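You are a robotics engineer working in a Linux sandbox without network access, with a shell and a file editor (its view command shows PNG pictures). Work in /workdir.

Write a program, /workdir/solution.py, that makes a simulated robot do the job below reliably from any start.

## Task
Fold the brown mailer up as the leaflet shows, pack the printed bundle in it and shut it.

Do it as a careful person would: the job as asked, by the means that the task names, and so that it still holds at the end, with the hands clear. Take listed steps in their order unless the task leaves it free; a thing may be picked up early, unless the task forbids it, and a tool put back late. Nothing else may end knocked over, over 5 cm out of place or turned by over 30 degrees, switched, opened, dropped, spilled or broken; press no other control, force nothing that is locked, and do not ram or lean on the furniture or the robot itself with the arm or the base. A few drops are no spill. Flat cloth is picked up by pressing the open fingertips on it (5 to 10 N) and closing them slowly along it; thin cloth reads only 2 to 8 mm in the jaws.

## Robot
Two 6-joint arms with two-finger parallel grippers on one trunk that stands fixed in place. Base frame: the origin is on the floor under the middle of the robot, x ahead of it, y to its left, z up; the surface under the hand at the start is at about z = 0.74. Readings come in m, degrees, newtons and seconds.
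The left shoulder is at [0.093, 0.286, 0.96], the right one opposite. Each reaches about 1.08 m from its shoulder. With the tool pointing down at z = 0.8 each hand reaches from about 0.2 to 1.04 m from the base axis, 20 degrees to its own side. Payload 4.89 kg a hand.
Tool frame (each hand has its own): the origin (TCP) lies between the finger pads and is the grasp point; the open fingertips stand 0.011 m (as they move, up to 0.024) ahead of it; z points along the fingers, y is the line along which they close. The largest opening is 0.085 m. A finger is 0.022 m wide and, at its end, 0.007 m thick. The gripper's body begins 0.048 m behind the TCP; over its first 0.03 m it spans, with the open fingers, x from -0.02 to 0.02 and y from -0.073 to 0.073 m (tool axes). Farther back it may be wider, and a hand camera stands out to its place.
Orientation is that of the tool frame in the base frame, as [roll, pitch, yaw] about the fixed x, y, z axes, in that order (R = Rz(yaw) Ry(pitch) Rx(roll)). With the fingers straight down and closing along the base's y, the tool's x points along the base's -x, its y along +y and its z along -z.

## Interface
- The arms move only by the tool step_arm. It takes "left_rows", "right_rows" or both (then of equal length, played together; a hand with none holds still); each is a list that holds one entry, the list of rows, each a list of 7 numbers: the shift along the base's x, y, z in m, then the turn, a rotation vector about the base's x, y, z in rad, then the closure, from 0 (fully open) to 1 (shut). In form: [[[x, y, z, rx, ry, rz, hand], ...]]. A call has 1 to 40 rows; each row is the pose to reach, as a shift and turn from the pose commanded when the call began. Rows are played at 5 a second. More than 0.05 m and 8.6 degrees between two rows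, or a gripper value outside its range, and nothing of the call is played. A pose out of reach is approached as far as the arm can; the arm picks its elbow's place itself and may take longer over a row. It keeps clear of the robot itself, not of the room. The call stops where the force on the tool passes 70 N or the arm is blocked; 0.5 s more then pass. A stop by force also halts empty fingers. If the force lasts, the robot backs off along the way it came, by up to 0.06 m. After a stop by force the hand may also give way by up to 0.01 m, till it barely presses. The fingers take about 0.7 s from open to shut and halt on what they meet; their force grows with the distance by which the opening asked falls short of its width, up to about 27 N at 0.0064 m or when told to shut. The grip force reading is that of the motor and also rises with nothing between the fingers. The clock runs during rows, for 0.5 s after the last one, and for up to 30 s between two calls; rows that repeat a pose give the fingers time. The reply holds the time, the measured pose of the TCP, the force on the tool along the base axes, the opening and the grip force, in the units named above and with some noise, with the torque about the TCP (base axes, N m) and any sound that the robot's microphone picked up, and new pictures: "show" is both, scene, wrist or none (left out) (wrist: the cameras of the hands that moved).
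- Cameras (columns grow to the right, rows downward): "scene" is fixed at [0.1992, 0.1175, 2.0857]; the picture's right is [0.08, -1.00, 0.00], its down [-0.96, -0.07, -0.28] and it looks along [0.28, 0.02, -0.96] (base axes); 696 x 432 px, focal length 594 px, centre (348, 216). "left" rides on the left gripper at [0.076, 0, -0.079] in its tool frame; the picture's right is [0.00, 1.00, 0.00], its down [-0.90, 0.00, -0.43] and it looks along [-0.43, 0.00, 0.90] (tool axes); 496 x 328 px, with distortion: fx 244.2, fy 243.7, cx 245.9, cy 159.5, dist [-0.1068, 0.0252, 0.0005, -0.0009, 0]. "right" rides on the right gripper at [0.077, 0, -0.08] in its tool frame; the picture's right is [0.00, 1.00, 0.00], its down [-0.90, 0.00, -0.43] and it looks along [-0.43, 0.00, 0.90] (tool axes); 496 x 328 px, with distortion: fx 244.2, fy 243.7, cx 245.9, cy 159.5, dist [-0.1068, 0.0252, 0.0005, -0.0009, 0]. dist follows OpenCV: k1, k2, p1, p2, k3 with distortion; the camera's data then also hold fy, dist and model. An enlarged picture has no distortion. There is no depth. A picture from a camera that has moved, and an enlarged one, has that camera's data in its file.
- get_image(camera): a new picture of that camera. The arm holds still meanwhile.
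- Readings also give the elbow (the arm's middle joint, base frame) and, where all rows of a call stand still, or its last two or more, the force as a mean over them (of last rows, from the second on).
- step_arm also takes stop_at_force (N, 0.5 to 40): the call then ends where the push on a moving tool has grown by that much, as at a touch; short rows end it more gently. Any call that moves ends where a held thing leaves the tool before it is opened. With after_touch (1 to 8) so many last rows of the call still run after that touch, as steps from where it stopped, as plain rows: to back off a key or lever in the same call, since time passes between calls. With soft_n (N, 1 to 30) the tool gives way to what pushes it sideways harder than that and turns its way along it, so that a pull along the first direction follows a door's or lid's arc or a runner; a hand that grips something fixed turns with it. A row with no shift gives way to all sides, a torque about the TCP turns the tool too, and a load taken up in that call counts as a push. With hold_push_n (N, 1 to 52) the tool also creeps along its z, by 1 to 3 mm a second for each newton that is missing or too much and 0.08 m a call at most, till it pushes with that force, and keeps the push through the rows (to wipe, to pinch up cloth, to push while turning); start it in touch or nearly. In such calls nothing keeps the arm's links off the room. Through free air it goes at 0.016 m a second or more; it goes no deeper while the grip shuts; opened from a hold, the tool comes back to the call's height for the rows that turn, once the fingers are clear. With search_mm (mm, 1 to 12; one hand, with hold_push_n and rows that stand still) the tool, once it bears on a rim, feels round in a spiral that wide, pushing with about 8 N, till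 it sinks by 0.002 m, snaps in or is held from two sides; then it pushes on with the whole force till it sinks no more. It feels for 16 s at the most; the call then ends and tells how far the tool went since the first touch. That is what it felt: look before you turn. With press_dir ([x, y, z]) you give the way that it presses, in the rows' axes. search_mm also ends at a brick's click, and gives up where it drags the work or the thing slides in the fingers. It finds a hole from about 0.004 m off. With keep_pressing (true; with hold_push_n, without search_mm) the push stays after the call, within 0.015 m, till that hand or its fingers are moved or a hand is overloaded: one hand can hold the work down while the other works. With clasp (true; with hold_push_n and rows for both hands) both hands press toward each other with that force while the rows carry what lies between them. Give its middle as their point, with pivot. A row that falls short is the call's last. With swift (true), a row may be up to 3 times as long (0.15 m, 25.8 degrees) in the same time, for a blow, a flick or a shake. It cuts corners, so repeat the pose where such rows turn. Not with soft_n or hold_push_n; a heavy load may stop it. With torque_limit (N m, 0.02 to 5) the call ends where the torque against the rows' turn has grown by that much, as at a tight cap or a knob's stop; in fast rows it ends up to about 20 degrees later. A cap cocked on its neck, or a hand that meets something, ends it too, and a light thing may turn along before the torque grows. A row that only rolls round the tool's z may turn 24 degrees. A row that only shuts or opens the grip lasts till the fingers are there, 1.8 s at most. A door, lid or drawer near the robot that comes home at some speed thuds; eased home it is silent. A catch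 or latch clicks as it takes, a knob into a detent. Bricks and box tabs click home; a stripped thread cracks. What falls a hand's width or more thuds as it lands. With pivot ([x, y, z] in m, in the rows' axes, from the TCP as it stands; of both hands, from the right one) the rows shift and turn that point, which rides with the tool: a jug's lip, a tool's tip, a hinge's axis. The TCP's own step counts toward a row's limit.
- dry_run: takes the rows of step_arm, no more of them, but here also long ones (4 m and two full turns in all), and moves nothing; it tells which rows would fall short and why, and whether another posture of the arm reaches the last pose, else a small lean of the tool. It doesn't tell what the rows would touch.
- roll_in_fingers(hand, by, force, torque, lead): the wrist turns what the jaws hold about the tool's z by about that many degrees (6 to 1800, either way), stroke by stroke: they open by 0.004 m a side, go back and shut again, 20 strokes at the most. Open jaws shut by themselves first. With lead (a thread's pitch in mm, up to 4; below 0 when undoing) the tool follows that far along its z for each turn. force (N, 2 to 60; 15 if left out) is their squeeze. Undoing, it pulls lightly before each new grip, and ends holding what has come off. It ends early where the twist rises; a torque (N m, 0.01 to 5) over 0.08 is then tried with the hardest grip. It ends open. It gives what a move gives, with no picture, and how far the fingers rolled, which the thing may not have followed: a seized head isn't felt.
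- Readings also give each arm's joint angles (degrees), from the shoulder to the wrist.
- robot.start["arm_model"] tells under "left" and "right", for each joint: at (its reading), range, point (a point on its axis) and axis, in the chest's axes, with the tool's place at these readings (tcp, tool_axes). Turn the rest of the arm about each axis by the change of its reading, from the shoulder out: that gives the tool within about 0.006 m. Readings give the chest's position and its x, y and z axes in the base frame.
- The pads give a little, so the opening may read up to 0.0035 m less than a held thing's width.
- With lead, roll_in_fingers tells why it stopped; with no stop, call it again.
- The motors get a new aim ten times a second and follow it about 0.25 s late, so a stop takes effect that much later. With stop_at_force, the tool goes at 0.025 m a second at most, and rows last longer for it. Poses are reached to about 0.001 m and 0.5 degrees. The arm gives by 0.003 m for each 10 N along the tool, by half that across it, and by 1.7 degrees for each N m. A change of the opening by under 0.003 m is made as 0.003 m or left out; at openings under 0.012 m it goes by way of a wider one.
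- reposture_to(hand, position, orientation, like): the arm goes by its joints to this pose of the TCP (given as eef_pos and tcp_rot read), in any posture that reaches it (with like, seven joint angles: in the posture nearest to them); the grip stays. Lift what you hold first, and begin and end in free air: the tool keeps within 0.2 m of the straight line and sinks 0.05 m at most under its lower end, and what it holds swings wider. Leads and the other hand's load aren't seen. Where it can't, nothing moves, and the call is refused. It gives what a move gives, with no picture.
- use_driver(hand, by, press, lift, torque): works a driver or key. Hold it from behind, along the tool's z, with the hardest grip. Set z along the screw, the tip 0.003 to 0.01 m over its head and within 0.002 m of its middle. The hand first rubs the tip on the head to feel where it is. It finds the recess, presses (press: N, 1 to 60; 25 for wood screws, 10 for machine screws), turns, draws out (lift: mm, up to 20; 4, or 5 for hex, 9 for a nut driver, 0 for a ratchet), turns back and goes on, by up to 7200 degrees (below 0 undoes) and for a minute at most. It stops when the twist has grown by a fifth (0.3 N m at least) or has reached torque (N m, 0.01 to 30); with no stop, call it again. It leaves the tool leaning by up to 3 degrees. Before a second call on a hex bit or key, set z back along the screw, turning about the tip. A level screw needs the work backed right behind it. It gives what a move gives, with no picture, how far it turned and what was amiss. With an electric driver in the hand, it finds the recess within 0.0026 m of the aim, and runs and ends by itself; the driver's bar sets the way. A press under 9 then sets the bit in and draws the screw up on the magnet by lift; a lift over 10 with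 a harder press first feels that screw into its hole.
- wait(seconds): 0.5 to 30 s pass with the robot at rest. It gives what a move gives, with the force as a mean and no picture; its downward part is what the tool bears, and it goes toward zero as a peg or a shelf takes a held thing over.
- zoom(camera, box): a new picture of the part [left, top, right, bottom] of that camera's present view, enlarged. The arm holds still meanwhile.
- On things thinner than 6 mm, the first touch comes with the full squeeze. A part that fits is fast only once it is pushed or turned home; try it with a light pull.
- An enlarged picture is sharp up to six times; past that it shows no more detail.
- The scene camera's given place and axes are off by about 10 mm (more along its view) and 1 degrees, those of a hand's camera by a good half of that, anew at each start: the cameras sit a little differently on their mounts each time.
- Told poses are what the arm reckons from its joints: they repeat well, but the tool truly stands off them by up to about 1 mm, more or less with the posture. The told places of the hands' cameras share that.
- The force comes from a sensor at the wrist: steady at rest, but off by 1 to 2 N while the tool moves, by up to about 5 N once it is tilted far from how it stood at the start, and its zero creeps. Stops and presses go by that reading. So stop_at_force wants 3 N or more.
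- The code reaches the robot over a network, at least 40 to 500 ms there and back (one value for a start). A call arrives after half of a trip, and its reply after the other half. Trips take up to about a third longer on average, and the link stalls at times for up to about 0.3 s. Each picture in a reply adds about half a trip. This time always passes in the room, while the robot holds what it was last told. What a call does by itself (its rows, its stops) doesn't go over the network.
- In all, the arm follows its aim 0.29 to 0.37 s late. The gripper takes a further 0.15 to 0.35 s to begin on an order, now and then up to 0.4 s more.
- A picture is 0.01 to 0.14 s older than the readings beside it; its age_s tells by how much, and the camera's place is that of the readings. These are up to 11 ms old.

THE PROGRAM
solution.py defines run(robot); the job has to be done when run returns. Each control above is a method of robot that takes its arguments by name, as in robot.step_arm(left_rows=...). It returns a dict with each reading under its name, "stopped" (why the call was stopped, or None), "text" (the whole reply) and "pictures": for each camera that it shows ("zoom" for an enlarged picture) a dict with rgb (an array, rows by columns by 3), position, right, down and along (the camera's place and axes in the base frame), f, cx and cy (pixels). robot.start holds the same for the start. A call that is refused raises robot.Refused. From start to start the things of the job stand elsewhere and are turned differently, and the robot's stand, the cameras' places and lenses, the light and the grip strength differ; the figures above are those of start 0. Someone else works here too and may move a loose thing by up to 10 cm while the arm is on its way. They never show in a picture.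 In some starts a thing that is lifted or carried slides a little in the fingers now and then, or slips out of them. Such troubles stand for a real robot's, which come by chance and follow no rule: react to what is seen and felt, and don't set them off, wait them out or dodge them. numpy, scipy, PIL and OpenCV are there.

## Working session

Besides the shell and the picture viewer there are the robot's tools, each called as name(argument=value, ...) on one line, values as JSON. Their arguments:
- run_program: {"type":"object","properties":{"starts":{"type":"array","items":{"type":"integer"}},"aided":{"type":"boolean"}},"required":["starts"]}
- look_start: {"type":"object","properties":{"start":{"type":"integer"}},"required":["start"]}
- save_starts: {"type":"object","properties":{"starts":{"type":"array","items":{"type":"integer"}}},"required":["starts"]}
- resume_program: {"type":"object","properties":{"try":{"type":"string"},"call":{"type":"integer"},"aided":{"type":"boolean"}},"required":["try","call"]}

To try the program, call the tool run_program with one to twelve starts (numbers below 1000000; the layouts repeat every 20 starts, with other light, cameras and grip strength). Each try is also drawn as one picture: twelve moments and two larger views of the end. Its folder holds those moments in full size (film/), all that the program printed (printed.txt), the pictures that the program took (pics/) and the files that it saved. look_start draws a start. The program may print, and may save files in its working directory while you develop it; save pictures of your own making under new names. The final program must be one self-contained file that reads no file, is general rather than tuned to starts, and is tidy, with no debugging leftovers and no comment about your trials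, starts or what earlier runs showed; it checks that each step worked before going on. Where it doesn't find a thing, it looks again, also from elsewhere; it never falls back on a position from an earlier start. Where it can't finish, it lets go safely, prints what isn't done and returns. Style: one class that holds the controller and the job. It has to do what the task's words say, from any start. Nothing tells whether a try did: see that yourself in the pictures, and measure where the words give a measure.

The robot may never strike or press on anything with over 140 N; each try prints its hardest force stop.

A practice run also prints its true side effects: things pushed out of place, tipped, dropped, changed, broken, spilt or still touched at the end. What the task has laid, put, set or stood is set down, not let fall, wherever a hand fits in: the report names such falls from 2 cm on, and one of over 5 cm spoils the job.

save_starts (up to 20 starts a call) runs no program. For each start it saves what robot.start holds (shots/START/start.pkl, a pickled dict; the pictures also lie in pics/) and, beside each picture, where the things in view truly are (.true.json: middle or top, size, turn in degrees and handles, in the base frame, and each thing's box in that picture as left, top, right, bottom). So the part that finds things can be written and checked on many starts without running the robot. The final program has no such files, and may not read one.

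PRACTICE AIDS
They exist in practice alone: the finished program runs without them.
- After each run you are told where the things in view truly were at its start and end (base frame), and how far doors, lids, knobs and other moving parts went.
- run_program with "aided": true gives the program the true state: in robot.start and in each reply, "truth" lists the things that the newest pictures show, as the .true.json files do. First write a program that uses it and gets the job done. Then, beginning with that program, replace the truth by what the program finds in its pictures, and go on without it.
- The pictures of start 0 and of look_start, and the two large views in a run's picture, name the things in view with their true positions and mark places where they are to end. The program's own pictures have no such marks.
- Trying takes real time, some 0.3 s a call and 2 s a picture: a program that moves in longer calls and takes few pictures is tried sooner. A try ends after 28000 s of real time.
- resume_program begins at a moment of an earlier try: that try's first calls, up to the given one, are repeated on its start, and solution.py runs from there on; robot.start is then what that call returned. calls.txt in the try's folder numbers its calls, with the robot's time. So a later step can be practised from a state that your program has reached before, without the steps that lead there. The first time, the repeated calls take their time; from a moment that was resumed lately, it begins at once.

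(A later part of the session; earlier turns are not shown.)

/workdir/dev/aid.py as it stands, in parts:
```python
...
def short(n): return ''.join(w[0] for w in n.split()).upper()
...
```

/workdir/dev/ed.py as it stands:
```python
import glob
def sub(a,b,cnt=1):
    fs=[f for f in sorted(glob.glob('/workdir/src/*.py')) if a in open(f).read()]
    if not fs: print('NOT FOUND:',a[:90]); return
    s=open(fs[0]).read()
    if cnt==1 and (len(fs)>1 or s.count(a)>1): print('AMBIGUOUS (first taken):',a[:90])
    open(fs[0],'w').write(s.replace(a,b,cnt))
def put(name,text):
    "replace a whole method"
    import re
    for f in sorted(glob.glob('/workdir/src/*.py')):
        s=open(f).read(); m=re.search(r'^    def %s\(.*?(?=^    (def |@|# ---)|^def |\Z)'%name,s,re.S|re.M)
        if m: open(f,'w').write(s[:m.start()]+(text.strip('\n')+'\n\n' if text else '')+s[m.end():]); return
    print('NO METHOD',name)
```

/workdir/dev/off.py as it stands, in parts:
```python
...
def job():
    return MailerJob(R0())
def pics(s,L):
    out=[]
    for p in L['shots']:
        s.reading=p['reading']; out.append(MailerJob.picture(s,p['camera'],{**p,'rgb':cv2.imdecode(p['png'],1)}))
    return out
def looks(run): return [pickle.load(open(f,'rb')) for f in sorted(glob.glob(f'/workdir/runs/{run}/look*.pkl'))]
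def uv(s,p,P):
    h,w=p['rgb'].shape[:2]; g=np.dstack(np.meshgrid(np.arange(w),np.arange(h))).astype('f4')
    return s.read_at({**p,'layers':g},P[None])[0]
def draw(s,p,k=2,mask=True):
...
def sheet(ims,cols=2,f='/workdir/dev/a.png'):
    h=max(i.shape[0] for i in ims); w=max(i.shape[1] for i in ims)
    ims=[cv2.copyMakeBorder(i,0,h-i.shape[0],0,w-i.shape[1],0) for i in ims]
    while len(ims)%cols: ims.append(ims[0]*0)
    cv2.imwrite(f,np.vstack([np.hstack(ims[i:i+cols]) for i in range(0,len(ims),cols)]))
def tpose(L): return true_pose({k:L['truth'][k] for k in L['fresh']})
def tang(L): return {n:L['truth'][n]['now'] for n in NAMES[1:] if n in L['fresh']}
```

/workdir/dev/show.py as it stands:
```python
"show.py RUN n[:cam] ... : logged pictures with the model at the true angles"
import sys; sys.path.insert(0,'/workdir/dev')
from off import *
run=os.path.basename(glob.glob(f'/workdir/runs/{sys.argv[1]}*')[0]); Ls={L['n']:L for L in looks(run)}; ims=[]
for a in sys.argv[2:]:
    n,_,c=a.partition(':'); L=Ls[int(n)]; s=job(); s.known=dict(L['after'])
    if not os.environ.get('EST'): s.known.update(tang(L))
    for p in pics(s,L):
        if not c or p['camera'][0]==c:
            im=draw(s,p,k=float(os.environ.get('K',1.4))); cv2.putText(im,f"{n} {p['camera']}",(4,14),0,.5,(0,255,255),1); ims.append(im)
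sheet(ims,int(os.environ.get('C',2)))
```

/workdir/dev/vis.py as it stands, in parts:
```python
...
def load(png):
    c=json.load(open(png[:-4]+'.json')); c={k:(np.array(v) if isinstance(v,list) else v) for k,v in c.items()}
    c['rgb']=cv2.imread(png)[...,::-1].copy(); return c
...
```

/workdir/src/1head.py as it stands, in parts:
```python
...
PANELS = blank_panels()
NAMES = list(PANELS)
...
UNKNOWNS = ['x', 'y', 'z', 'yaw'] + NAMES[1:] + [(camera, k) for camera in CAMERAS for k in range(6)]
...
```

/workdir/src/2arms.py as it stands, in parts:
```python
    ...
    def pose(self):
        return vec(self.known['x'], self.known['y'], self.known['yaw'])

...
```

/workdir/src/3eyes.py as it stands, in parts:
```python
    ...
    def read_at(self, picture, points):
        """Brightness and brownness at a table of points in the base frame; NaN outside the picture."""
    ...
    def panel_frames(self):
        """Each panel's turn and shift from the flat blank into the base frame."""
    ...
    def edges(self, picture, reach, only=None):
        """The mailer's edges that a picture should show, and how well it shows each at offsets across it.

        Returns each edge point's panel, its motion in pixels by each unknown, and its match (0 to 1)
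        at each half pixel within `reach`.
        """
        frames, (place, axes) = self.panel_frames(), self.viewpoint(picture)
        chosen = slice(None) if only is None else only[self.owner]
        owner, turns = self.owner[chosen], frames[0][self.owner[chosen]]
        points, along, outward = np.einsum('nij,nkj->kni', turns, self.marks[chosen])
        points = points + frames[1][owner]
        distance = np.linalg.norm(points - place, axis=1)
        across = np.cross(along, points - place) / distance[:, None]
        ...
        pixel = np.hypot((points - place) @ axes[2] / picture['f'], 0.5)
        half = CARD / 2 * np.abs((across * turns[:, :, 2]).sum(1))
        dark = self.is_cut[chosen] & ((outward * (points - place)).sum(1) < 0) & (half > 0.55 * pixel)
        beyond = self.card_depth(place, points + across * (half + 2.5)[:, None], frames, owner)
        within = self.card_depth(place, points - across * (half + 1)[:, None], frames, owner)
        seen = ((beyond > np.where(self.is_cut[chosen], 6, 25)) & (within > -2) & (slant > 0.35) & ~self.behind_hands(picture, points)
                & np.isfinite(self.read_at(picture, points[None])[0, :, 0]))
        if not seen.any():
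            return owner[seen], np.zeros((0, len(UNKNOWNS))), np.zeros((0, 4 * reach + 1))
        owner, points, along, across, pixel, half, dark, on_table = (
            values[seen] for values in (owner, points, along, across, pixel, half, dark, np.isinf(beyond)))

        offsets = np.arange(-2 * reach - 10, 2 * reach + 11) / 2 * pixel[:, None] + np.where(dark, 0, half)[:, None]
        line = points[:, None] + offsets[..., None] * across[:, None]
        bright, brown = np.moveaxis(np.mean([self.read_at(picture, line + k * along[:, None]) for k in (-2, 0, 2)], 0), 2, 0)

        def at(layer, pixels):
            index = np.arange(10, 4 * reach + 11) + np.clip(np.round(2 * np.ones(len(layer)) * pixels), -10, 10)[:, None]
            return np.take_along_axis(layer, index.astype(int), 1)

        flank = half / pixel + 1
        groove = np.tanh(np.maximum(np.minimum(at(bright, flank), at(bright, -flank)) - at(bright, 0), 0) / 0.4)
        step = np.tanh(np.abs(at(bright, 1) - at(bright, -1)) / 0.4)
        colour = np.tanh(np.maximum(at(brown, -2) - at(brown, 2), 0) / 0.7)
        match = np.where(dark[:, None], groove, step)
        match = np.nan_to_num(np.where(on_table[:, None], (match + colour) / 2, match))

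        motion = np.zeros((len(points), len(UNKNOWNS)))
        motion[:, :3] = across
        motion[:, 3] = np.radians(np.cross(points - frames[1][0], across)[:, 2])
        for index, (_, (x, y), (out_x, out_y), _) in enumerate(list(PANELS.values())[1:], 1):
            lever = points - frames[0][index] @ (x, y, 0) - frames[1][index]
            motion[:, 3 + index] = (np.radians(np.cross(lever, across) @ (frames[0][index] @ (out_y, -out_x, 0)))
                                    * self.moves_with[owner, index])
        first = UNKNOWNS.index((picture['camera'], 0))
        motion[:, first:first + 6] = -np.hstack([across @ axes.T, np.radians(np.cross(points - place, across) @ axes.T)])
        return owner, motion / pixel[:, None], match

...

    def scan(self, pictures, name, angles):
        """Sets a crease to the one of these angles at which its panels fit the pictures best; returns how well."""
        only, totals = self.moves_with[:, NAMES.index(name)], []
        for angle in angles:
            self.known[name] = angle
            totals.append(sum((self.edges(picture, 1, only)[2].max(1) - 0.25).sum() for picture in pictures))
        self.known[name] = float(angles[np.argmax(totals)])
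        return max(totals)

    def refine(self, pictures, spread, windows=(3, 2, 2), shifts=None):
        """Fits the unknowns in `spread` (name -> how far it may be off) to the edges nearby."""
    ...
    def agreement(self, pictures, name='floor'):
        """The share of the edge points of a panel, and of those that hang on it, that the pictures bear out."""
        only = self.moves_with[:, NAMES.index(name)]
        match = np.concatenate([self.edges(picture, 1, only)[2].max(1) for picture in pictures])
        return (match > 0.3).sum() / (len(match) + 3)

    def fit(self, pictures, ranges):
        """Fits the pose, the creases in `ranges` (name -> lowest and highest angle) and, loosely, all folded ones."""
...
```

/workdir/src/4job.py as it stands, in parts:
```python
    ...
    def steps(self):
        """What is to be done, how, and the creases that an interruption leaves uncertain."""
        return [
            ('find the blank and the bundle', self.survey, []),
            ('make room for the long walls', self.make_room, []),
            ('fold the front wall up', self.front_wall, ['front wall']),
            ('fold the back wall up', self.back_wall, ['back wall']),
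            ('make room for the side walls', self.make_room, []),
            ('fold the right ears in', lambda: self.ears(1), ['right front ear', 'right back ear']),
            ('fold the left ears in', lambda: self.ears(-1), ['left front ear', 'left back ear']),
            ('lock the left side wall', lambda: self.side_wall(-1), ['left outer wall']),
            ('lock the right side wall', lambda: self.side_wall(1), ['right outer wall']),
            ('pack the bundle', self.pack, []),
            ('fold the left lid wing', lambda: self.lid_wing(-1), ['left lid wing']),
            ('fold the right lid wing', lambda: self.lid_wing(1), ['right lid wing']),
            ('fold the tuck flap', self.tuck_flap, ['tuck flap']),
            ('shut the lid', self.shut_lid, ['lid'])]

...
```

```bash
cd /workdir; cat runs/063_start10/printed.txt | cut -c1-260 | tail -50
```

```text
 @58 FW 87/86 
== fold the front wall up @59 t=101
 @78 BW 19/20 
 @84 BW 18/20 
 BW to 152+15s
 @92 BW 88/89 
== fold the back wall up @93 t=192
== make room for the side walls @93 t=192
 @96 RFE -9/-9 RBE -16/-16 
 @101 RFE -9/-9 RBE -16/-16 
 RBE to 160+10s
 @109 RBE 88/88 
 RFE to 160+10s
 @117 RFE 96/94 
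== fold the right ears in @118 t=256
 @121 LFE -10/-9 LBE -17/-16 
 @127 LFE -9/-9 LBE -17/-16 
 LBE to 160+10s
 @135 LBE 89/87 
 LFE to 160+10s
 @143 LFE 98/92!! 
== fold the left ears in @144 t=321
 @155 FW 79/81 BW 86/85 
 @163 FW 84/86 BW 91/89 
 @177 LOW 34/35 
   *[189] heard: click
== lock the left side wall @193 t=414
   *[229] heard: click
== lock the right side wall @233 t=485
 @241 bundle [479.4 -17.8 -48.8] err [-0.5 -1.7  0.   0. ] 0.32 
 @244 bundle [480.6 -17.3 -48.8] err [ 0.7 -1.2  0.   0. ] 0.69 
 @254 bundle [  0.7 -28.6   0.2] err [ 0.8  0.2  0.  -0.3] 0.46 
 @263 bundle [-1.4 -2.6 -0.3] err [ 0.  -0.  -0.5  0. ] 0.37 
== pack the bundle @263 t=525
 LLW to 146+3s
 @279 LLW 92/81!! 
== fold the left lid wing @281 t=557
 RLW to 146+3s
 @295 RLW 80/80 
 RLW to 153+3s
 @302 RLW 86/86 
== fold the right lid wing @304 t=601
 TF to 150+3s
 @319 TF 26/24 
 @326 TF 81/82 
== fold the tuck flap @328 t=646
  [329 z204 1N L-1 TF82]  [332 z171 1N L-1 TF82]  [333 z121 6N L49 TF82]  [334 z121 6N L49 TF82]  [335 z120 3N L50 TF104]  [336 z111 4N L56 TF105]  [337 z104 4N L60 TF103]  [338 z101 21N L62 TF99]Interrupted: the lid is stuck
 @345  moved 11 -> [487.  195.8 -88.4]
  [347 z205 1N L36 TF82]  [350 z172 1N L36 TF82]  [351 z121 4N L50 TF82]  [352 z121 4N L50 TF82]  [353 z120 2N L50 TF106]  [354 z112 3N L55 TF104]  [355 z104 2N L55 TF105]  [356 z95 3N L47 TF100]  [357 z95 3N L47 TF100]  [358 z83 3N L51 TF102]  [359 z71 2N L42
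== shut the lid @364 t=716
```

```bash
cd /workdir; grep -h "^  \[" runs/063_start5/printed.txt runs/063_start14/printed.txt runs/063_start10/printed.txt | cut -c1-700; tail -3 runs/063_start5/printed.txt | cut -c1-100; ls runs/063_start5/look* | tail -2;  ls runs/063_start14/look* | tail -2; cd dev; cat > t.py <<'E'
from off import *
ims=[]
for run in ('063_start10','063_start5','063_start14'):
    L=looks(run)[-1]; s=job(); s.known=dict(L['after']); P=pics(s,L)
    print(run,L['n'],s.pose()-tpose(L),{short(k):round(v) for k,v in s.known.items() if k in NAMES and 'lid' in k or k=='tuck flap'},{short(k):round(v) for k,v in tang(L).items() if 'lid' in k or 'flap' in k},s.agreement(P),s.agreement(P,'lid'))
    ims+= [draw(s,p,1.3) for p in P]
sheet(ims,2)
E
python3 t.py
```

```text
  [318 z203 -0N L-1 TF82]  [321 z171 -1N L-1 TF82]  [322 z121 4N L49 TF84]  [323 z121 4N L49 TF84]  [324 z120 2N L50 TF104]  [325 z112 2N L56 TF108]  [326 z104 2N L61 TF107]  [327 z94 3N L67 TF104]  [328 z94 2N L67 TF104]  [329 z83 2N L74 TF101]  [330 z71 2N L81 TF97]  [331 z57 4N L90 TF90]  [332 z56 11N L90 TF90]  [333 z199 -1N L90] @335 L 86/90  moved 9 -> [478.4 297.  -90.5]
  [426 z204 -0N L-1 TF82]  [429 z171 0N L-1 TF82]  [430 z121 4N L49 TF84]  [431 z121 4N L49 TF83]  [432 z120 3N L50 TF106]  [433 z112 3N L55 TF111]  [434 z105 4N L60 TF111]  [435 z95 4N L66 TF106]  [436 z95 3N L67 TF104]  [437 z83 3N L74 TF102]  [438 z71 3N L81 TF97]  [439 z57 5N L89 TF90]  [440 z56 11N L90 TF90]  [441 z199 -0N L90] @443 L 85/90!!  moved 8 -> [482.5 351.3 -89.4]
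  [329 z204 1N L-1 TF82]  [332 z171 1N L-1 TF82]  [333 z121 6N L49 TF82]  [334 z121 6N L49 TF82]  [335 z120 3N L50 TF104]  [336 z111 4N L56 TF105]  [337 z104 4N L60 TF103]  [338 z101 21N L62 TF99]Interrupted: the lid is stuck
  [347 z205 1N L36 TF82]  [350 z172 1N L36 TF82]  [351 z121 4N L50 TF82]  [352 z121 4N L50 TF82]  [353 z120 2N L50 TF106]  [354 z112 3N L55 TF104]  [355 z104 2N L55 TF105]  [356 z95 3N L47 TF100]  [357 z95 3N L47 TF100]  [358 z83 3N L51 TF102]  [359 z71 2N L42 TF99]  [360 z58 3N L49 TF103]  [361 z56 8N L48 TF104]  [362 z200 1N TF82] @364  moved 12 -> [499.4 196.6 -87.7]
== fold the tuck flap @317 t=738
  [318 z203 -0N L-1 TF82]  [321 z171 -1N L-1 TF82]  [322 z121 4N L49 TF84]  [323 z121 4N L49 TF84]  
== shut the lid @335 t=777
runs/063_start5/look320.pkl
runs/063_start5/look335.pkl
runs/063_start14/look428.pkl
runs/063_start14/look443.pkl
063_start10 364 [-0.6  0.6  0. ] {'L': 91, 'TF': 90, 'LLW': 89, 'RLW': 89} {'TF': 82, 'LLW': 84, 'RLW': 86} 0.7701492537313432 0.7833333333333333
063_start5 335 [-0.6  0.  -0.1] {'L': 86, 'TF': 90, 'LLW': 89, 'RLW': 89} {'L': 90, 'LLW': 89, 'RLW': 89} 0.9765395894428153 0.9757281553398058
063_start14 443 [-1.5  0.  -0.3] {'L': 85, 'TF': 90, 'LLW': 89, 'RLW': 89} {'L': 90, 'LLW': 89, 'RLW': 89} 0.9794117647058823 0.9766355140186916
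```

View /workdir/dev/a.png

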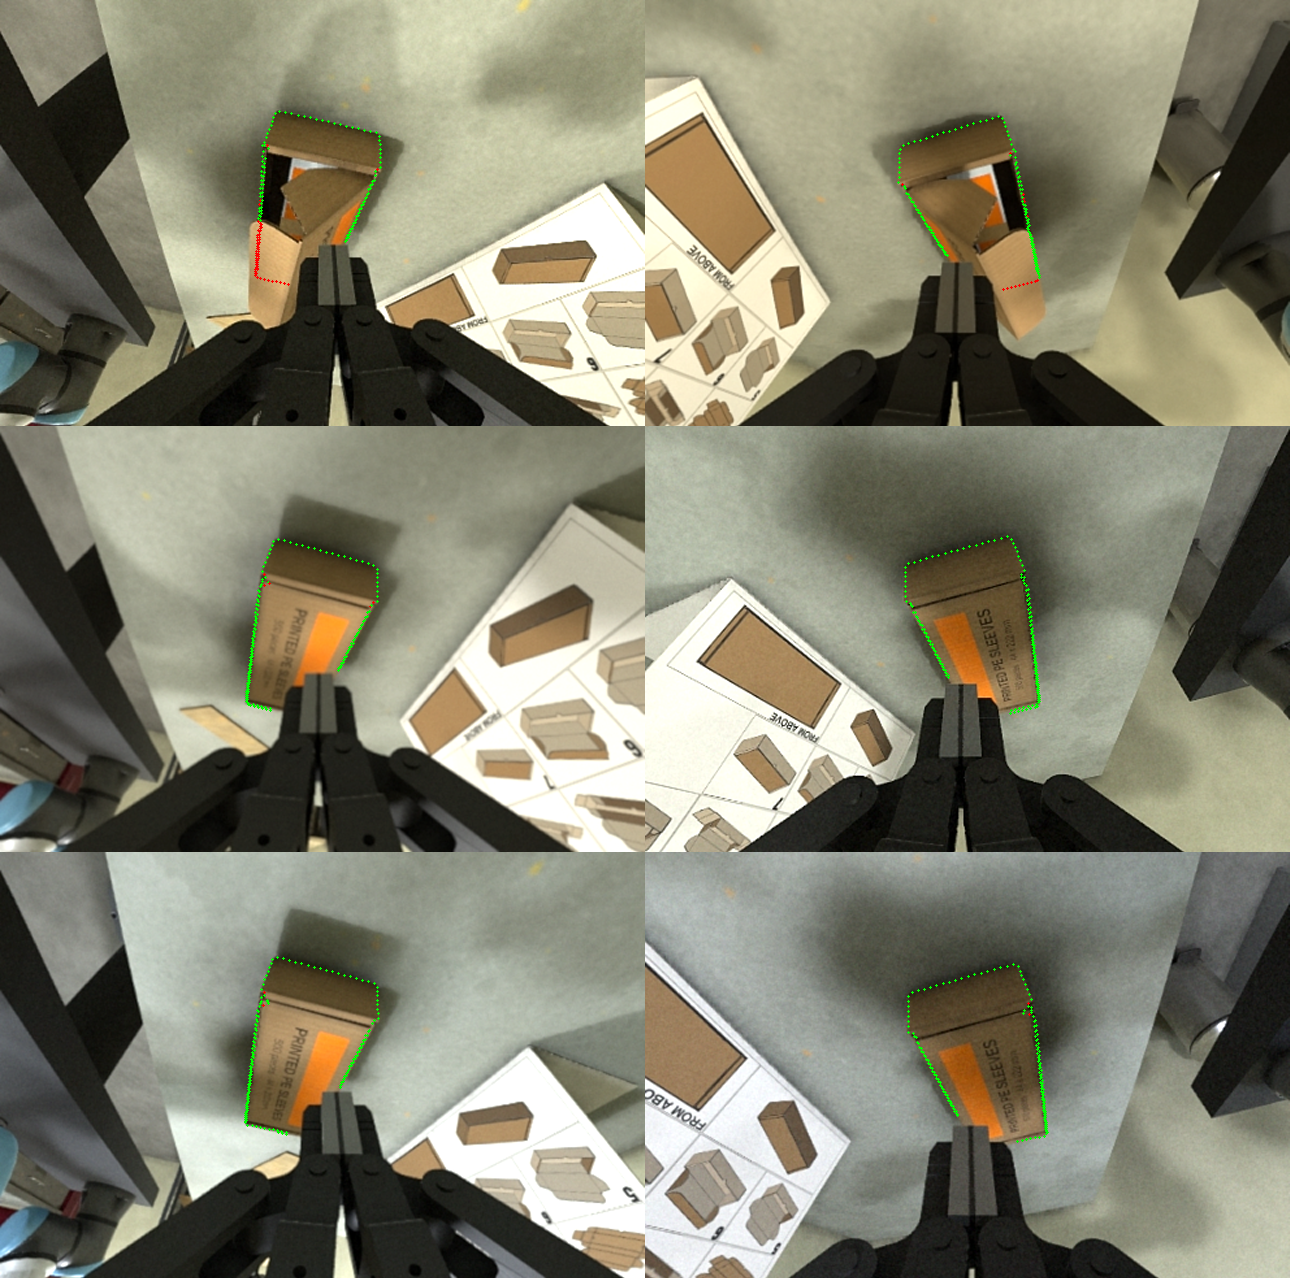

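```bash
cd /workdir/dev; cat ev.py; nproc; python3 show.py 063_start14 142:r 150:r 2>&1 | tail -1; grep "!!" ../runs/063_start14/printed.txt | cut -c1-120
```

```text
"ev.py [-v] run...: refit the logged looks offline"
from off import *
import multiprocessing as mp
V='-v' in sys.argv
def one(a):
    run,f=a; L=pickle.load(open(f,'rb'))
    if L['tag']!='look' or L['anywhere']: return
    s=job(); P=pics(s,L)[:2]; T=tang(L); p=tpose(L); s.side=L['side']; s.holding=L['holding']
    if p is None: return
    s.known=dict(L['before'])
    if np.abs((s.pose()-p)*(1,1,2)).max()>12: return
    a=s.fit(P,L['ranges']); e=s.pose()-p; e[:2]=turn('z',-p[2]).apply([*e[:2],0])[:2]
    return run,L['n'],e,{n:(s.known[n]-T[n],T[n]) for n in L['ranges'] if n in T},a,L['holding']
if __name__=='__main__':
    R=[r for r in mp.Pool(2).map(one,[(os.path.basename(d),f) for run in sys.argv[1:] if run!='-v' for d in sorted(glob.glob(f'/workdir/runs/{run}*')) for f in sorted(glob.glob(d+'/look*.pkl'))]) if r]
    E=np.array([r[2] for r in R]); A=np.array([r[4] for r in R]); D=np.array([v[0] for r in R for v in r[3].values()])
    for run,n,e,d,a,h in R:
        if V or np.abs(e*(1,1,2)).max()>2.2 or a<.62 or any(abs(v[0])>3.5 for v in d.values()): print(run,n,'H' if h else ' ',e,*[f'{short(k)} {v[1]:.0f}{v[0]:+.0f}' for k,v in d.items()],'a%.2f'%a)
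    print(len(R),'rms',*np.round(np.sqrt((E**2).mean(0)),2),'angles %.2f'%np.sqrt((np.minimum(D**2,100)).mean()),'agree %.2f min %.2f'%(A.mean(),A.min()))
2
 @116 RFE 97/92!! 
 @142 LBE 16/98!! 
 @150 LBE 14/98!! 
 @158 LBE 21/98!! 
 @163 LFE -1/-10!! LBE 97/98 
 @173 LFE -9/-10 LBE 22/98!! 
 @181 LBE 22/98!! 
 @189 LBE 22/98!! 
 @197 LBE 22/98!! 
 @205 LBE 22/98!! 
  [426 z204 -0N L-1 TF82]  [429 z171 0N L-1 TF82]  [430 z121 4N L49 TF84]  [431 z121 4N L49 TF83]  [432 z120 3N L50 TF10
```

```bash
cd /workdir/dev; sed -i "s/; s.holding=L\['holding'\]//; s/,a,L\['holding'\]/,a,0/" ev.py; EST=1 python3 show.py 063_start14 142 150 >/dev/null; cp a.png b.png; python3 show.py 063_start14 142; python3 -c "
import cv2,numpy as np
a=cv2.imread('a.png');b=cv2.imread('b.png');cv2.imwrite('a.png',np.vstack([a,b[:a.shape[0]]]))"; time python3 ev.py 063
```

```text
063_start1 81   [ 0.7  8.7 -0. ] a0.47
063_start1 92   [ 0.9  8.7 -0. ] a0.47
063_start1 103   [ 1.1  8.6 -0. ] a0.47
063_start10 143   [-0.5 -0.9 -0.1] LFE 92+7 a0.87
063_start10 279   [-0.1 -0.6 -0. ] LLW 81+11 a0.81
063_start14 116   [ 0.2  0.2 -0.5] RFE 92+6 a0.90
063_start14 134   [-0.3 -0.5 -0.1] LBE 89-5 a0.90
063_start14 142   [-0.2 -0.3 -0. ] LBE 98-82 a0.90
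063_start14 150   [-0.1 -0.1 -0.1] LBE 98-83 a0.91
063_start14 158   [-0.7 -0.1 -0. ] LBE 98-76 a0.91
063_start14 173   [-0.4 -0.5 -0.3] LFE -10+1 LBE 98-75 a0.92
063_start14 181   [-0.2 -0.3 -0.2] LBE 98-75 a0.90
063_start14 189   [-0.4 -0.4 -0.2] LBE 98-75 a0.92
063_start14 197   [-0.3 -0.2 -0.2] LBE 98-76 a0.91
063_start14 205   [-0.2 -0.3 -0. ] LBE 98-76 a0.92
063_start14 337   [ 0.1 -3.3 -1.5] a0.74
063_start14 383   [-0.9 -0.3 -0. ] LLW 87+4 a0.82
063_start14 443   [-0.  -1.5 -0.3] L 90-5 a0.98
063_start5 108   [-0.2  1.8 -0.4] RBE 88+7 a0.92
063_start5 116   [ 0.3  1.4 -0.3] RFE 90+7 a0.88
063_start5 194   [-0.5  2.2 -0.7] a0.81
063_start5 249   [-0.6 -8.  -3.7] a0.71
063_start5 279   [-1.1  2.5 -0.3] a0.87
063_start5 296   [-0.8  2.3 -0.5] a0.90
063_start5 335   [-0.  -0.6 -0.1] L 90-4 a0.98
150 rms 0.68 1.73 0.44 angles 3.68 agree 0.88 min 0.47
real	0m31.694s
user	0m58.449s
sys	0m0.241s
```

View /workdir/dev/a.png

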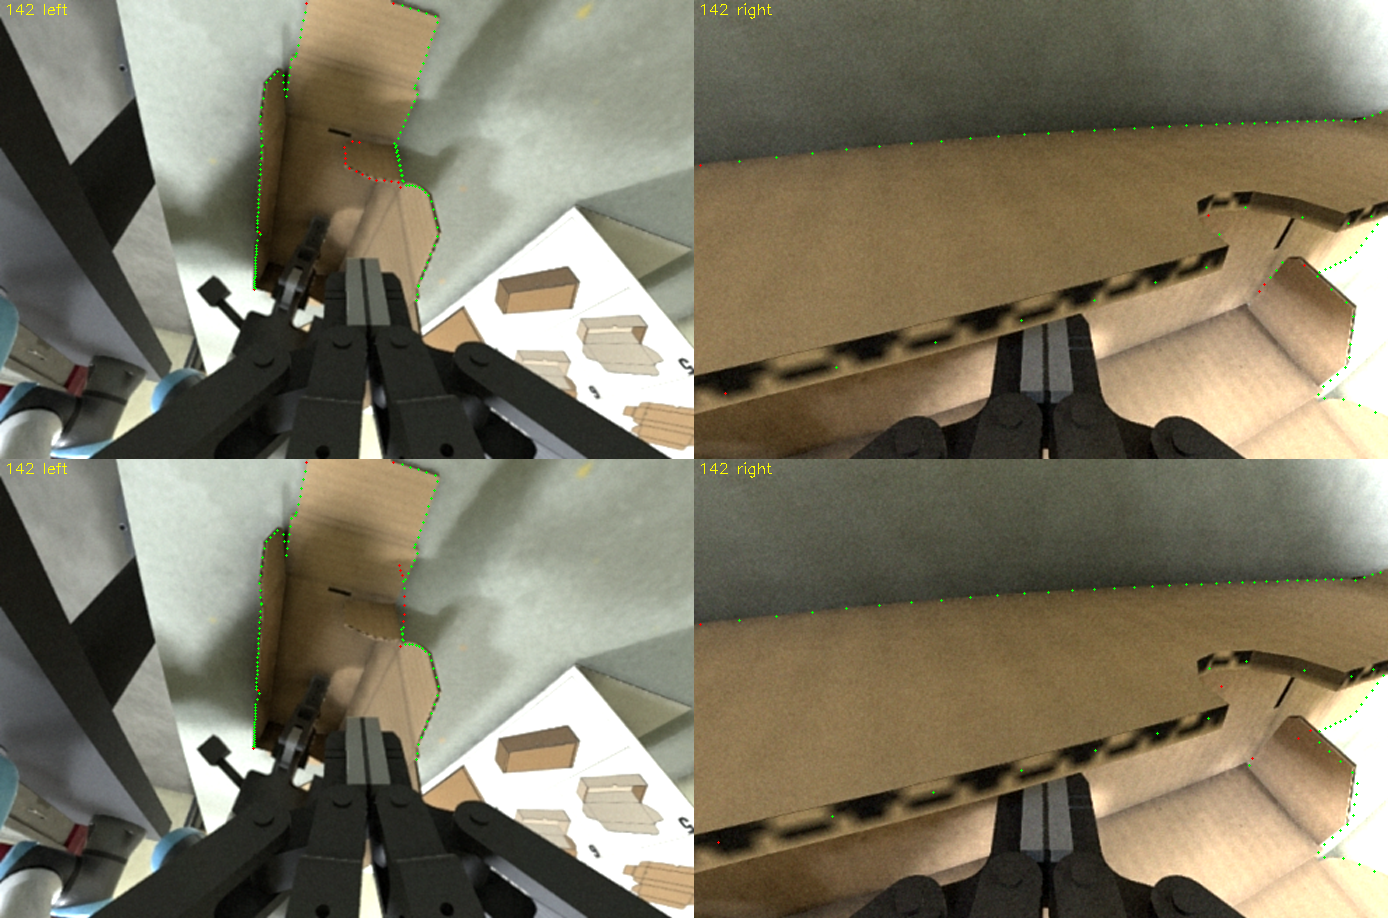

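```bash
cd /workdir; cp -r src /tmp/src_a; PYTHONPATH=dev python3 - <<'E'
from ed import *
put('scan','''
    def scan(self, pictures, name, angles):
        """Sets a crease to the one of these angles at which the mailer fits the pictures best; returns how well."""
        totals = []
        for angle in angles:
            self.known[name] = angle
            totals.append(sum((self.edges(picture, 1)[2].max(1) - 0.25).sum() for picture in pictures))
        self.known[name] = float(angles[np.argmax(totals)])
        return max(totals)
''')
E
cd dev; time python3 ev.py 063
```

```text
063_start1 81   [ 0.7  8.7 -0. ] a0.47
063_start1 92   [ 0.9  8.7 -0. ] a0.47
063_start1 103   [ 1.1  8.6 -0. ] a0.47
063_start10 143   [-0.3 -0.9 -0.1] LFE 92+5 a0.87
063_start10 279   [-0.  -0.7 -0.2] LLW 81-26 a0.86
063_start10 295   [-0.1 -0.9 -0.4] RLW 80-28 a0.83
063_start10 326   [ 0.3 -0.5 -0.4] TF 82-30 a0.76
063_start14 116   [ 0.2  0.2 -0.5] RFE 92+6 a0.90
063_start14 337   [ 0.1 -3.3 -1.5] a0.74
063_start14 376   [-0.1 -0.2 -0.2] LLW 81-28 a0.85
063_start14 383   [-0.4 -0.2 -0.1] LLW 87-33 a0.84
063_start14 443   [ 0.  -1.7 -0.3] L 90-5 a0.97
063_start5 108   [-0.2  1.8 -0.4] RBE 88+7 a0.92
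063_start5 116   [ 0.2  1.4 -0.3] RFE 90+6 a0.88
063_start5 194   [-0.5  2.2 -0.7] a0.81
063_start5 249   [-0.6 -8.  -3.7] a0.71
063_start5 279   [-1.1  2.5 -0.3] a0.87
063_start5 296   [-0.8  2.3 -0.5] a0.90
063_start5 315   [ 0.7  1.5 -0. ] TF 83+36 a0.79
063_start5 335   [ 0.1 -0.8 -0.1] L 90-4 a0.98
150 rms 0.68 1.74 0.44 angles 3.13 agree 0.87 min 0.47
real	1m12.937s
user	2m8.339s
sys	0m0.382s
```

```bash
cd /workdir; PYTHONPATH=dev python3 - <<'E'
from ed import *
sub("""        Returns each edge point's panel, its motion in pixels by each unknown, and its match (0 to 1)
        at each half pixel within `reach`.""","""        Returns each edge point's weight (points that coincide in the picture share one), its motion in
        pixels by each unknown, and its match (0 to 1) at each half pixel within `reach`.""")
sub("return owner[seen], np.zeros((0, len(UNKNOWNS)))","return np.zeros(0), np.zeros((0, len(UNKNOWNS)))")
sub("        return owner, motion / pixel[:, None], match","""        rays = (points - place) / distance[seen, None]
        apart = np.sqrt(np.maximum(2 - 2 * rays @ rays.T, 0)) * distance[seen, None]
        return 1 / np.maximum(1 - apart / 6, 0).sum(1), motion / pixel[:, None], match""")
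sub("totals.append(sum((self.edges(picture, 1)[2].max(1) - 0.25).sum() for picture in pictures))",
"""weight, _, match = map(np.concatenate, zip(*(self.edges(picture, 1) for picture in pictures)))
            totals.append(weight @ (match.max(1) - 0.25))""")
E
cd dev; time python3 ev.py 063
```

```text
063_start1 81   [ 0.7  8.7 -0. ] a0.47
063_start1 92   [ 0.9  8.7 -0. ] a0.47
063_start1 103   [ 1.1  8.6 -0. ] a0.47
063_start10 143   [-0.3 -0.9 -0.1] LFE 92+5 a0.87
063_start10 279   [-0.1 -0.6 -0. ] LLW 81+11 a0.81
063_start10 295   [-0.  -0.9 -0.4] RLW 80-29 a0.84
063_start14 116   [ 0.2  0.2 -0.5] RFE 92+6 a0.90
063_start14 134   [-0.3 -0.5 -0.1] LBE 89-5 a0.90
063_start14 142   [-0.2 -0.3 -0. ] LBE 98-82 a0.90
063_start14 150   [-0.2 -0.1 -0.1] LBE 98-75 a0.89
063_start14 158   [-0.6 -0.1 -0. ] LBE 98-76 a0.91
063_start14 173   [-0.4 -0.5 -0.3] LFE -10+1 LBE 98-75 a0.92
063_start14 181   [-0.2 -0.3 -0.2] LBE 98-75 a0.90
063_start14 189   [-0.4 -0.4 -0.2] LBE 98-75 a0.92
063_start14 197   [-0.3 -0.2 -0.2] LBE 98-76 a0.91
063_start14 205   [-0.2 -0.3 -0. ] LBE 98-76 a0.92
063_start14 220   [-0.2 -0.5 -0.2] LFE -10+1 LBE 98-76 a0.89
063_start14 262   [-0.9 -0.1 -0.3] LOW 34-4 a0.73
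063_start14 337   [ 0.1 -3.3 -1.5] a0.74
063_start14 383   [-0.9 -0.3 -0. ] LLW 87+4 a0.82
063_start14 443   [ 0.  -2.1 -0.4] L 90-4 a0.97
063_start5 108   [-0.2  1.8 -0.4] RBE 88+5 a0.93
063_start5 116   [ 0.3  1.4 -0.3] RFE 90+7 a0.88
063_start5 194   [-0.5  2.2 -0.7] a0.81
063_start5 249   [-0.6 -8.  -3.7] a0.71
063_start5 279   [-1.1  2.5 -0.3] a0.87
063_start5 296   [-0.8  2.3 -0.5] a0.90
063_start5 335   [ 0.2 -0.2 -0. ] L 90-71 a0.75
150 rms 0.68 1.74 0.44 angles 4.00 agree 0.87 min 0.47
real	1m17.075s
user	2m18.441s
sys	0m0.896s
```

```bash
cd /workdir/dev; cat > t.py <<'E'
from off import *
import matplotlib; matplotlib.use('Agg'); import matplotlib.pyplot as plt
cases=[('063_start14',142,'left back ear'),('063_start10',279,'left lid wing'),('063_start10',295,'right lid wing'),('063_start5',116,'right front ear')]
fig,ax=plt.subplots(len(cases),3,figsize=(14,11))
for row,(run,n,name) in zip(ax,cases):
    L=pickle.load(open(f'/workdir/runs/{run}/look{n:03d}.pkl','rb')); s=job(); s.known=dict(L['after']); s.known.update(tang(L)); P=pics(s,L); t=s.known[name]
    A=np.arange(0,125,2.)
    for k,p in enumerate(P):
        s.known[name]=t; fr=s.panel_frames(); i=NAMES.index(name); c=fr[0][i]@np.r_[np.mean(PANELS[name][3],0),0]+fr[1][i]; q=uv(s,p,c[None])[0]
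        if np.isfinite(q).all():
            im=p['rgb']; r=55; u,v=map(int,q); row[k].imshow(np.clip(im*(125/im.mean()),0,255).astype('uint8')); row[k].set_xlim(u-r*1.4,u+r*1.4); row[k].set_ylim(v+r,v-r)
        sc=[]
        for a in A:
            s.known[name]=a; w,_,m=s.edges(p,1); sc.append(w@(m.max(1)-.25))
        row[2].plot(A,np.array(sc)-np.median(sc),label=p['camera'])
    row[2].axvline(t); row[2].legend()
plt.tight_layout(); plt.savefig('a.png',dpi=90)
E
python3 t.py 2>&1 | tail -2
```

```text
    ^^^^^^^^^^^^^^^^^
ModuleNotFoundError: No module named 'matplotlib'
```

View /workdir/dev/a.png

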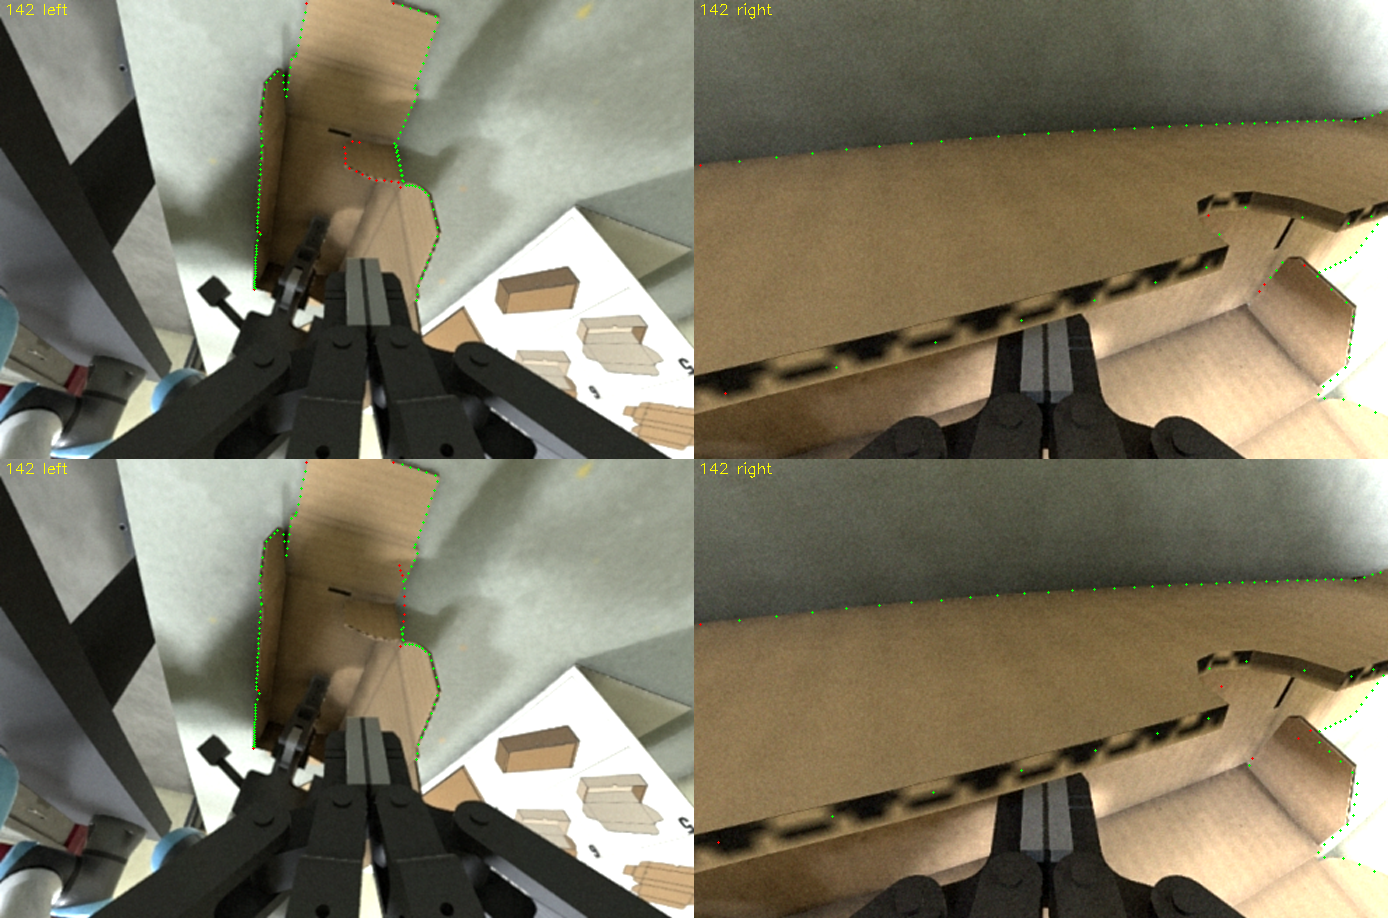

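```bash
cd /workdir/dev; cat > curves.py <<'E'
from off import *
cases=[a.split(':') for a in sys.argv[1:]]; ims=[]
for run,n,name in cases:
    name=[k for k in NAMES if short(k)==name][0]
    L=pickle.load(open(f'/workdir/runs/{run}/look{int(n):03d}.pkl','rb')); s=job(); s.known=dict(L['after']); s.known.update(tang(L)); P=pics(s,L); t=s.known[name]
    A=np.arange(0,125,2.); g=np.full((240,320,3),255,'uint8'); cv2.line(g,(int(t*2.5),0),(int(t*2.5),240),(0,0,0))
    for k,p in enumerate(P):
        s.known[name]=t; fr=s.panel_frames(); i=NAMES.index(name); c=fr[0][i]@np.r_[np.mean(PANELS[name][3],0),0]+fr[1][i]; q=uv(s,p,c[None])[0]
        im=p['rgb'][...,::-1]; im=np.clip(im*(125/im.mean()),0,255).astype('uint8')
        ims.append(cv2.resize(cv2.getRectSubPix(im,(128,96),tuple(map(float,np.nan_to_num(q,nan=200)))),(320,240),interpolation=cv2.INTER_CUBIC))
        sc=[]
        for a in A:
            s.known[name]=a; w,_,m=s.edges(p,1); sc.append(w@(m.max(1)-.25))
        cv2.polylines(g,[np.c_[A*2.5,170-(np.array(sc)-np.median(sc))*20].astype('int32')],False,((255,0,0),(0,0,255))[k])
    ims.append(g)
sheet(ims,3)
E
python3 curves.py 063_start14:142:LBE 063_start10:279:LLW 063_start10:295:RLW 063_start5:116:RFE
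```

```text
(no output)
```

View /workdir/dev/a.png

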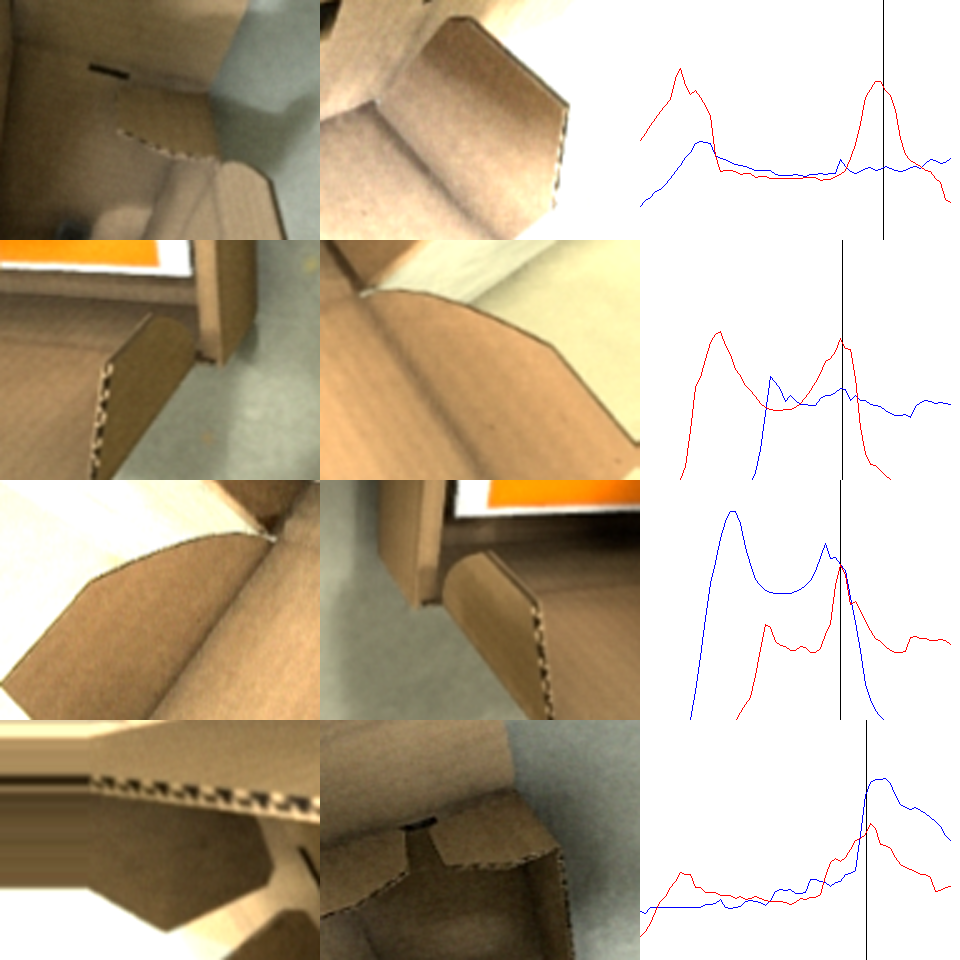

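```bash
cd /workdir; PYTHONPATH=dev python3 - <<'E'
from ed import *
sub("""        bright, brown = np.moveaxis(np.mean([self.read_at(picture, line + k * along[:, None]) for k in (-2, 0, 2)], 0), 2, 0)
""","""        samples = np.array([self.read_at(picture, line + k * along[:, None]) for k in (-3, -1, 1, 3)])
        bright, brown, ripple = samples[..., 0].mean(0), samples[..., 1].mean(0), samples[..., 0].std(0)
""")
sub("""        step = np.tanh(np.abs(at(bright, 1)""","""        flutes = np.tanh(np.maximum(at(ripple, 0) - np.maximum(at(ripple, flank), at(ripple, -flank)), 0) / 0.15)
        step = np.tanh(np.abs(at(bright, 1)""")
sub("match = np.where(dark[:, None], groove, step)","match = np.where(dark[:, None], np.maximum(groove, flutes), step)")
sub("""        totals = []
""","""        import os; M=os.environ.get('M','')
        only, totals = self.moves_with[:, NAMES.index(name)] if 'o' in M else None, []
""")
sub("zip(*(self.edges(picture, 1) for picture in pictures)))","zip(*(self.edges(picture, 1, only) for picture in pictures))); weight=weight if 'w' in M else weight*0+1")
sub("(match.max(1) - 0.25))","(match.max(1) - (0.35 if 'h' in M else 0.25)))")
E
cd dev; for M in o ow w owh; do echo M=$M; M=$M python3 ev.py 063 | grep -E "[A-Z] [0-9]+[-+]|rms" | sed 's/063_start//; s/\[.*\]//; s/ a0...//; s/  */ /g' | tr '\n' ';'; echo; done
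```

```text
M=o
10 143 LFE 92+4;14 68 BW 19+0;14 116 RFE 92+5;14 443 L 90-5;5 116 RFE 90+7;5 335 L 90-4;150 rms 0.73 1.72 0.43 angles 1.71 agree 0.90 min 0.47;
M=ow
10 143 LFE 92+4;14 68 BW 19+0;14 116 RFE 92+6;14 443 L 90-5;5 116 RFE 90+7;5 335 L 90-4;150 rms 0.73 1.72 0.43 angles 1.72 agree 0.90 min 0.47;
M=w
14 68 BW 19+0;14 116 RFE 92+5;14 443 L 90-4;5 116 RFE 90+7;5 335 L 90-71;150 rms 0.73 1.72 0.43 angles 1.89 agree 0.90 min 0.47;
M=owh
10 143 LFE 92+4;14 68 BW 19+0;14 116 RFE 92+5;14 443 L 90-5;5 116 RFE 90+7;5 335 L 90-4;150 rms 0.73 1.72 0.43 angles 1.70 agree 0.90 min 0.47;
```

```bash
cd /workdir; cp /tmp/src_a/3eyes.py src/3eyes.py; PYTHONPATH=dev python3 - <<'E'
from ed import *
sub("""        bright, brown = np.moveaxis(np.mean([self.read_at(picture, line + k * along[:, None]) for k in (-2, 0, 2)], 0), 2, 0)
""","""        samples = np.array([self.read_at(picture, line + k * along[:, None]) for k in (-3, -1, 1, 3)])
        bright, brown, ripple = samples[..., 0].mean(0), samples[..., 1].mean(0), samples[..., 0].std(0)
""")
sub("""        step = np.tanh(np.abs(at(bright, 1)""","""        flutes = np.tanh(np.maximum(at(ripple, 0) - np.maximum(at(ripple, flank), at(ripple, -flank)), 0) / 0.15)
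        step = np.tanh(np.abs(at(bright, 1)""")
sub("match = np.where(dark[:, None], groove, step)","match = np.where(dark[:, None], np.maximum(groove, flutes), step)")
E
cd dev; cat > t.py <<'E'
from off import *
for run,n in (('063_start10',345),('063_start10',349),('063_start10',364),('063_start5',335),('063_start14',443)):
    L=pickle.load(open(f'/workdir/runs/{run}/look{n:03d}.pkl','rb')); s=job(); s.known=dict(L['after']); P=pics(s,L)
    for tf,w in ((90,89),(82,85)):
        s.known.update({'tuck flap':tf,'left lid wing':w,'right lid wing':w})
        sc=[s.scan(P,'lid',[a]) for a in np.arange(20,95,2.)]
        print(run,n,tang(L).get('lid'),tf,*['%d'%v for v in sc])
L=pickle.load(open(f'/workdir/runs/063_start14/look068.pkl','rb')); s=job(); s.known=dict(L['before']); P=pics(s,L); print(s.fit(P,L['ranges']),s.pose()-tpose(L),L['ranges'])
E
python3 t.py
```

```text
063_start10 345 None 90 -1 0 0 1 2 5 19 35 52 55 53 49 44 42 37 34 31 29 26 24 23 21 19 16 14 15 19 23 25 19 14 14 21 23 28 29 26 22
063_start10 345 None 82 -1 0 0 3 13 24 37 49 53 48 39 29 24 21 16 14 11 11 8 9 9 11 12 14 16 16 16 14 11 15 16 27 25 23 24 24 26 22
063_start10 349 36.0 90 8 12 14 14 16 19 28 42 57 69 72 65 62 57 50 48 45 42 42 42 43 43 43 45 41 42 43 37 25 16 15 18 15 15 17 18 19 22
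063_start10 349 36.0 82 7 13 13 15 20 29 46 72 80 77 57 43 37 32 32 30 28 27 26 28 28 29 29 29 29 28 24 25 28 37 42 43 30 18 22 26 19 22
063_start10 364 None 90 2 0 0 3 8 18 37 52 50 48 42 37 32 27 28 23 24 22 21 17 16 13 12 10 14 14 16 25 31 30 36 32 34 49 42 37 30 17
063_start10 364 None 82 3 0 2 12 22 39 49 50 39 29 20 17 12 11 10 8 9 8 7 7 7 8 7 8 11 12 10 8 9 14 18 27 35 36 27 22 15 30
063_start5 335 89.9 90 1 7 18 21 23 15 8 2 0 0 -1 -2 -1 -2 -1 -2 -1 -2 -3 -3 -4 -5 3 17 30 39 51 66 53 87 93 100 105 105 94 91 83 75
063_start5 335 89.9 82 7 15 20 11 3 -1 -1 0 0 0 0 -1 -1 -1 -1 -3 -1 -2 -2 -2 -2 -3 -3 -4 -3 -4 5 20 35 42 56 82 66 105 94 91 83 75
063_start14 443 89.9 90 -2 2 13 19 20 17 6 0 -3 -4 -4 -7 -5 -6 -5 -5 -6 -6 -7 -7 -8 -8 -2 10 25 35 50 65 52 71 96 103 106 105 91 87 78 70
063_start14 443 89.9 82 3 11 15 10 0 -4 -4 -2 -3 -3 -4 -5 -5 -5 -5 -5 -6 -7 -7 -7 -6 -6 -6 -6 -6 -5 1 18 31 43 61 84 67 85 91 87 79 70
0.900523560209424 [-0.7 -3.4 -0.3] {'back wall': (0, 60)}
```

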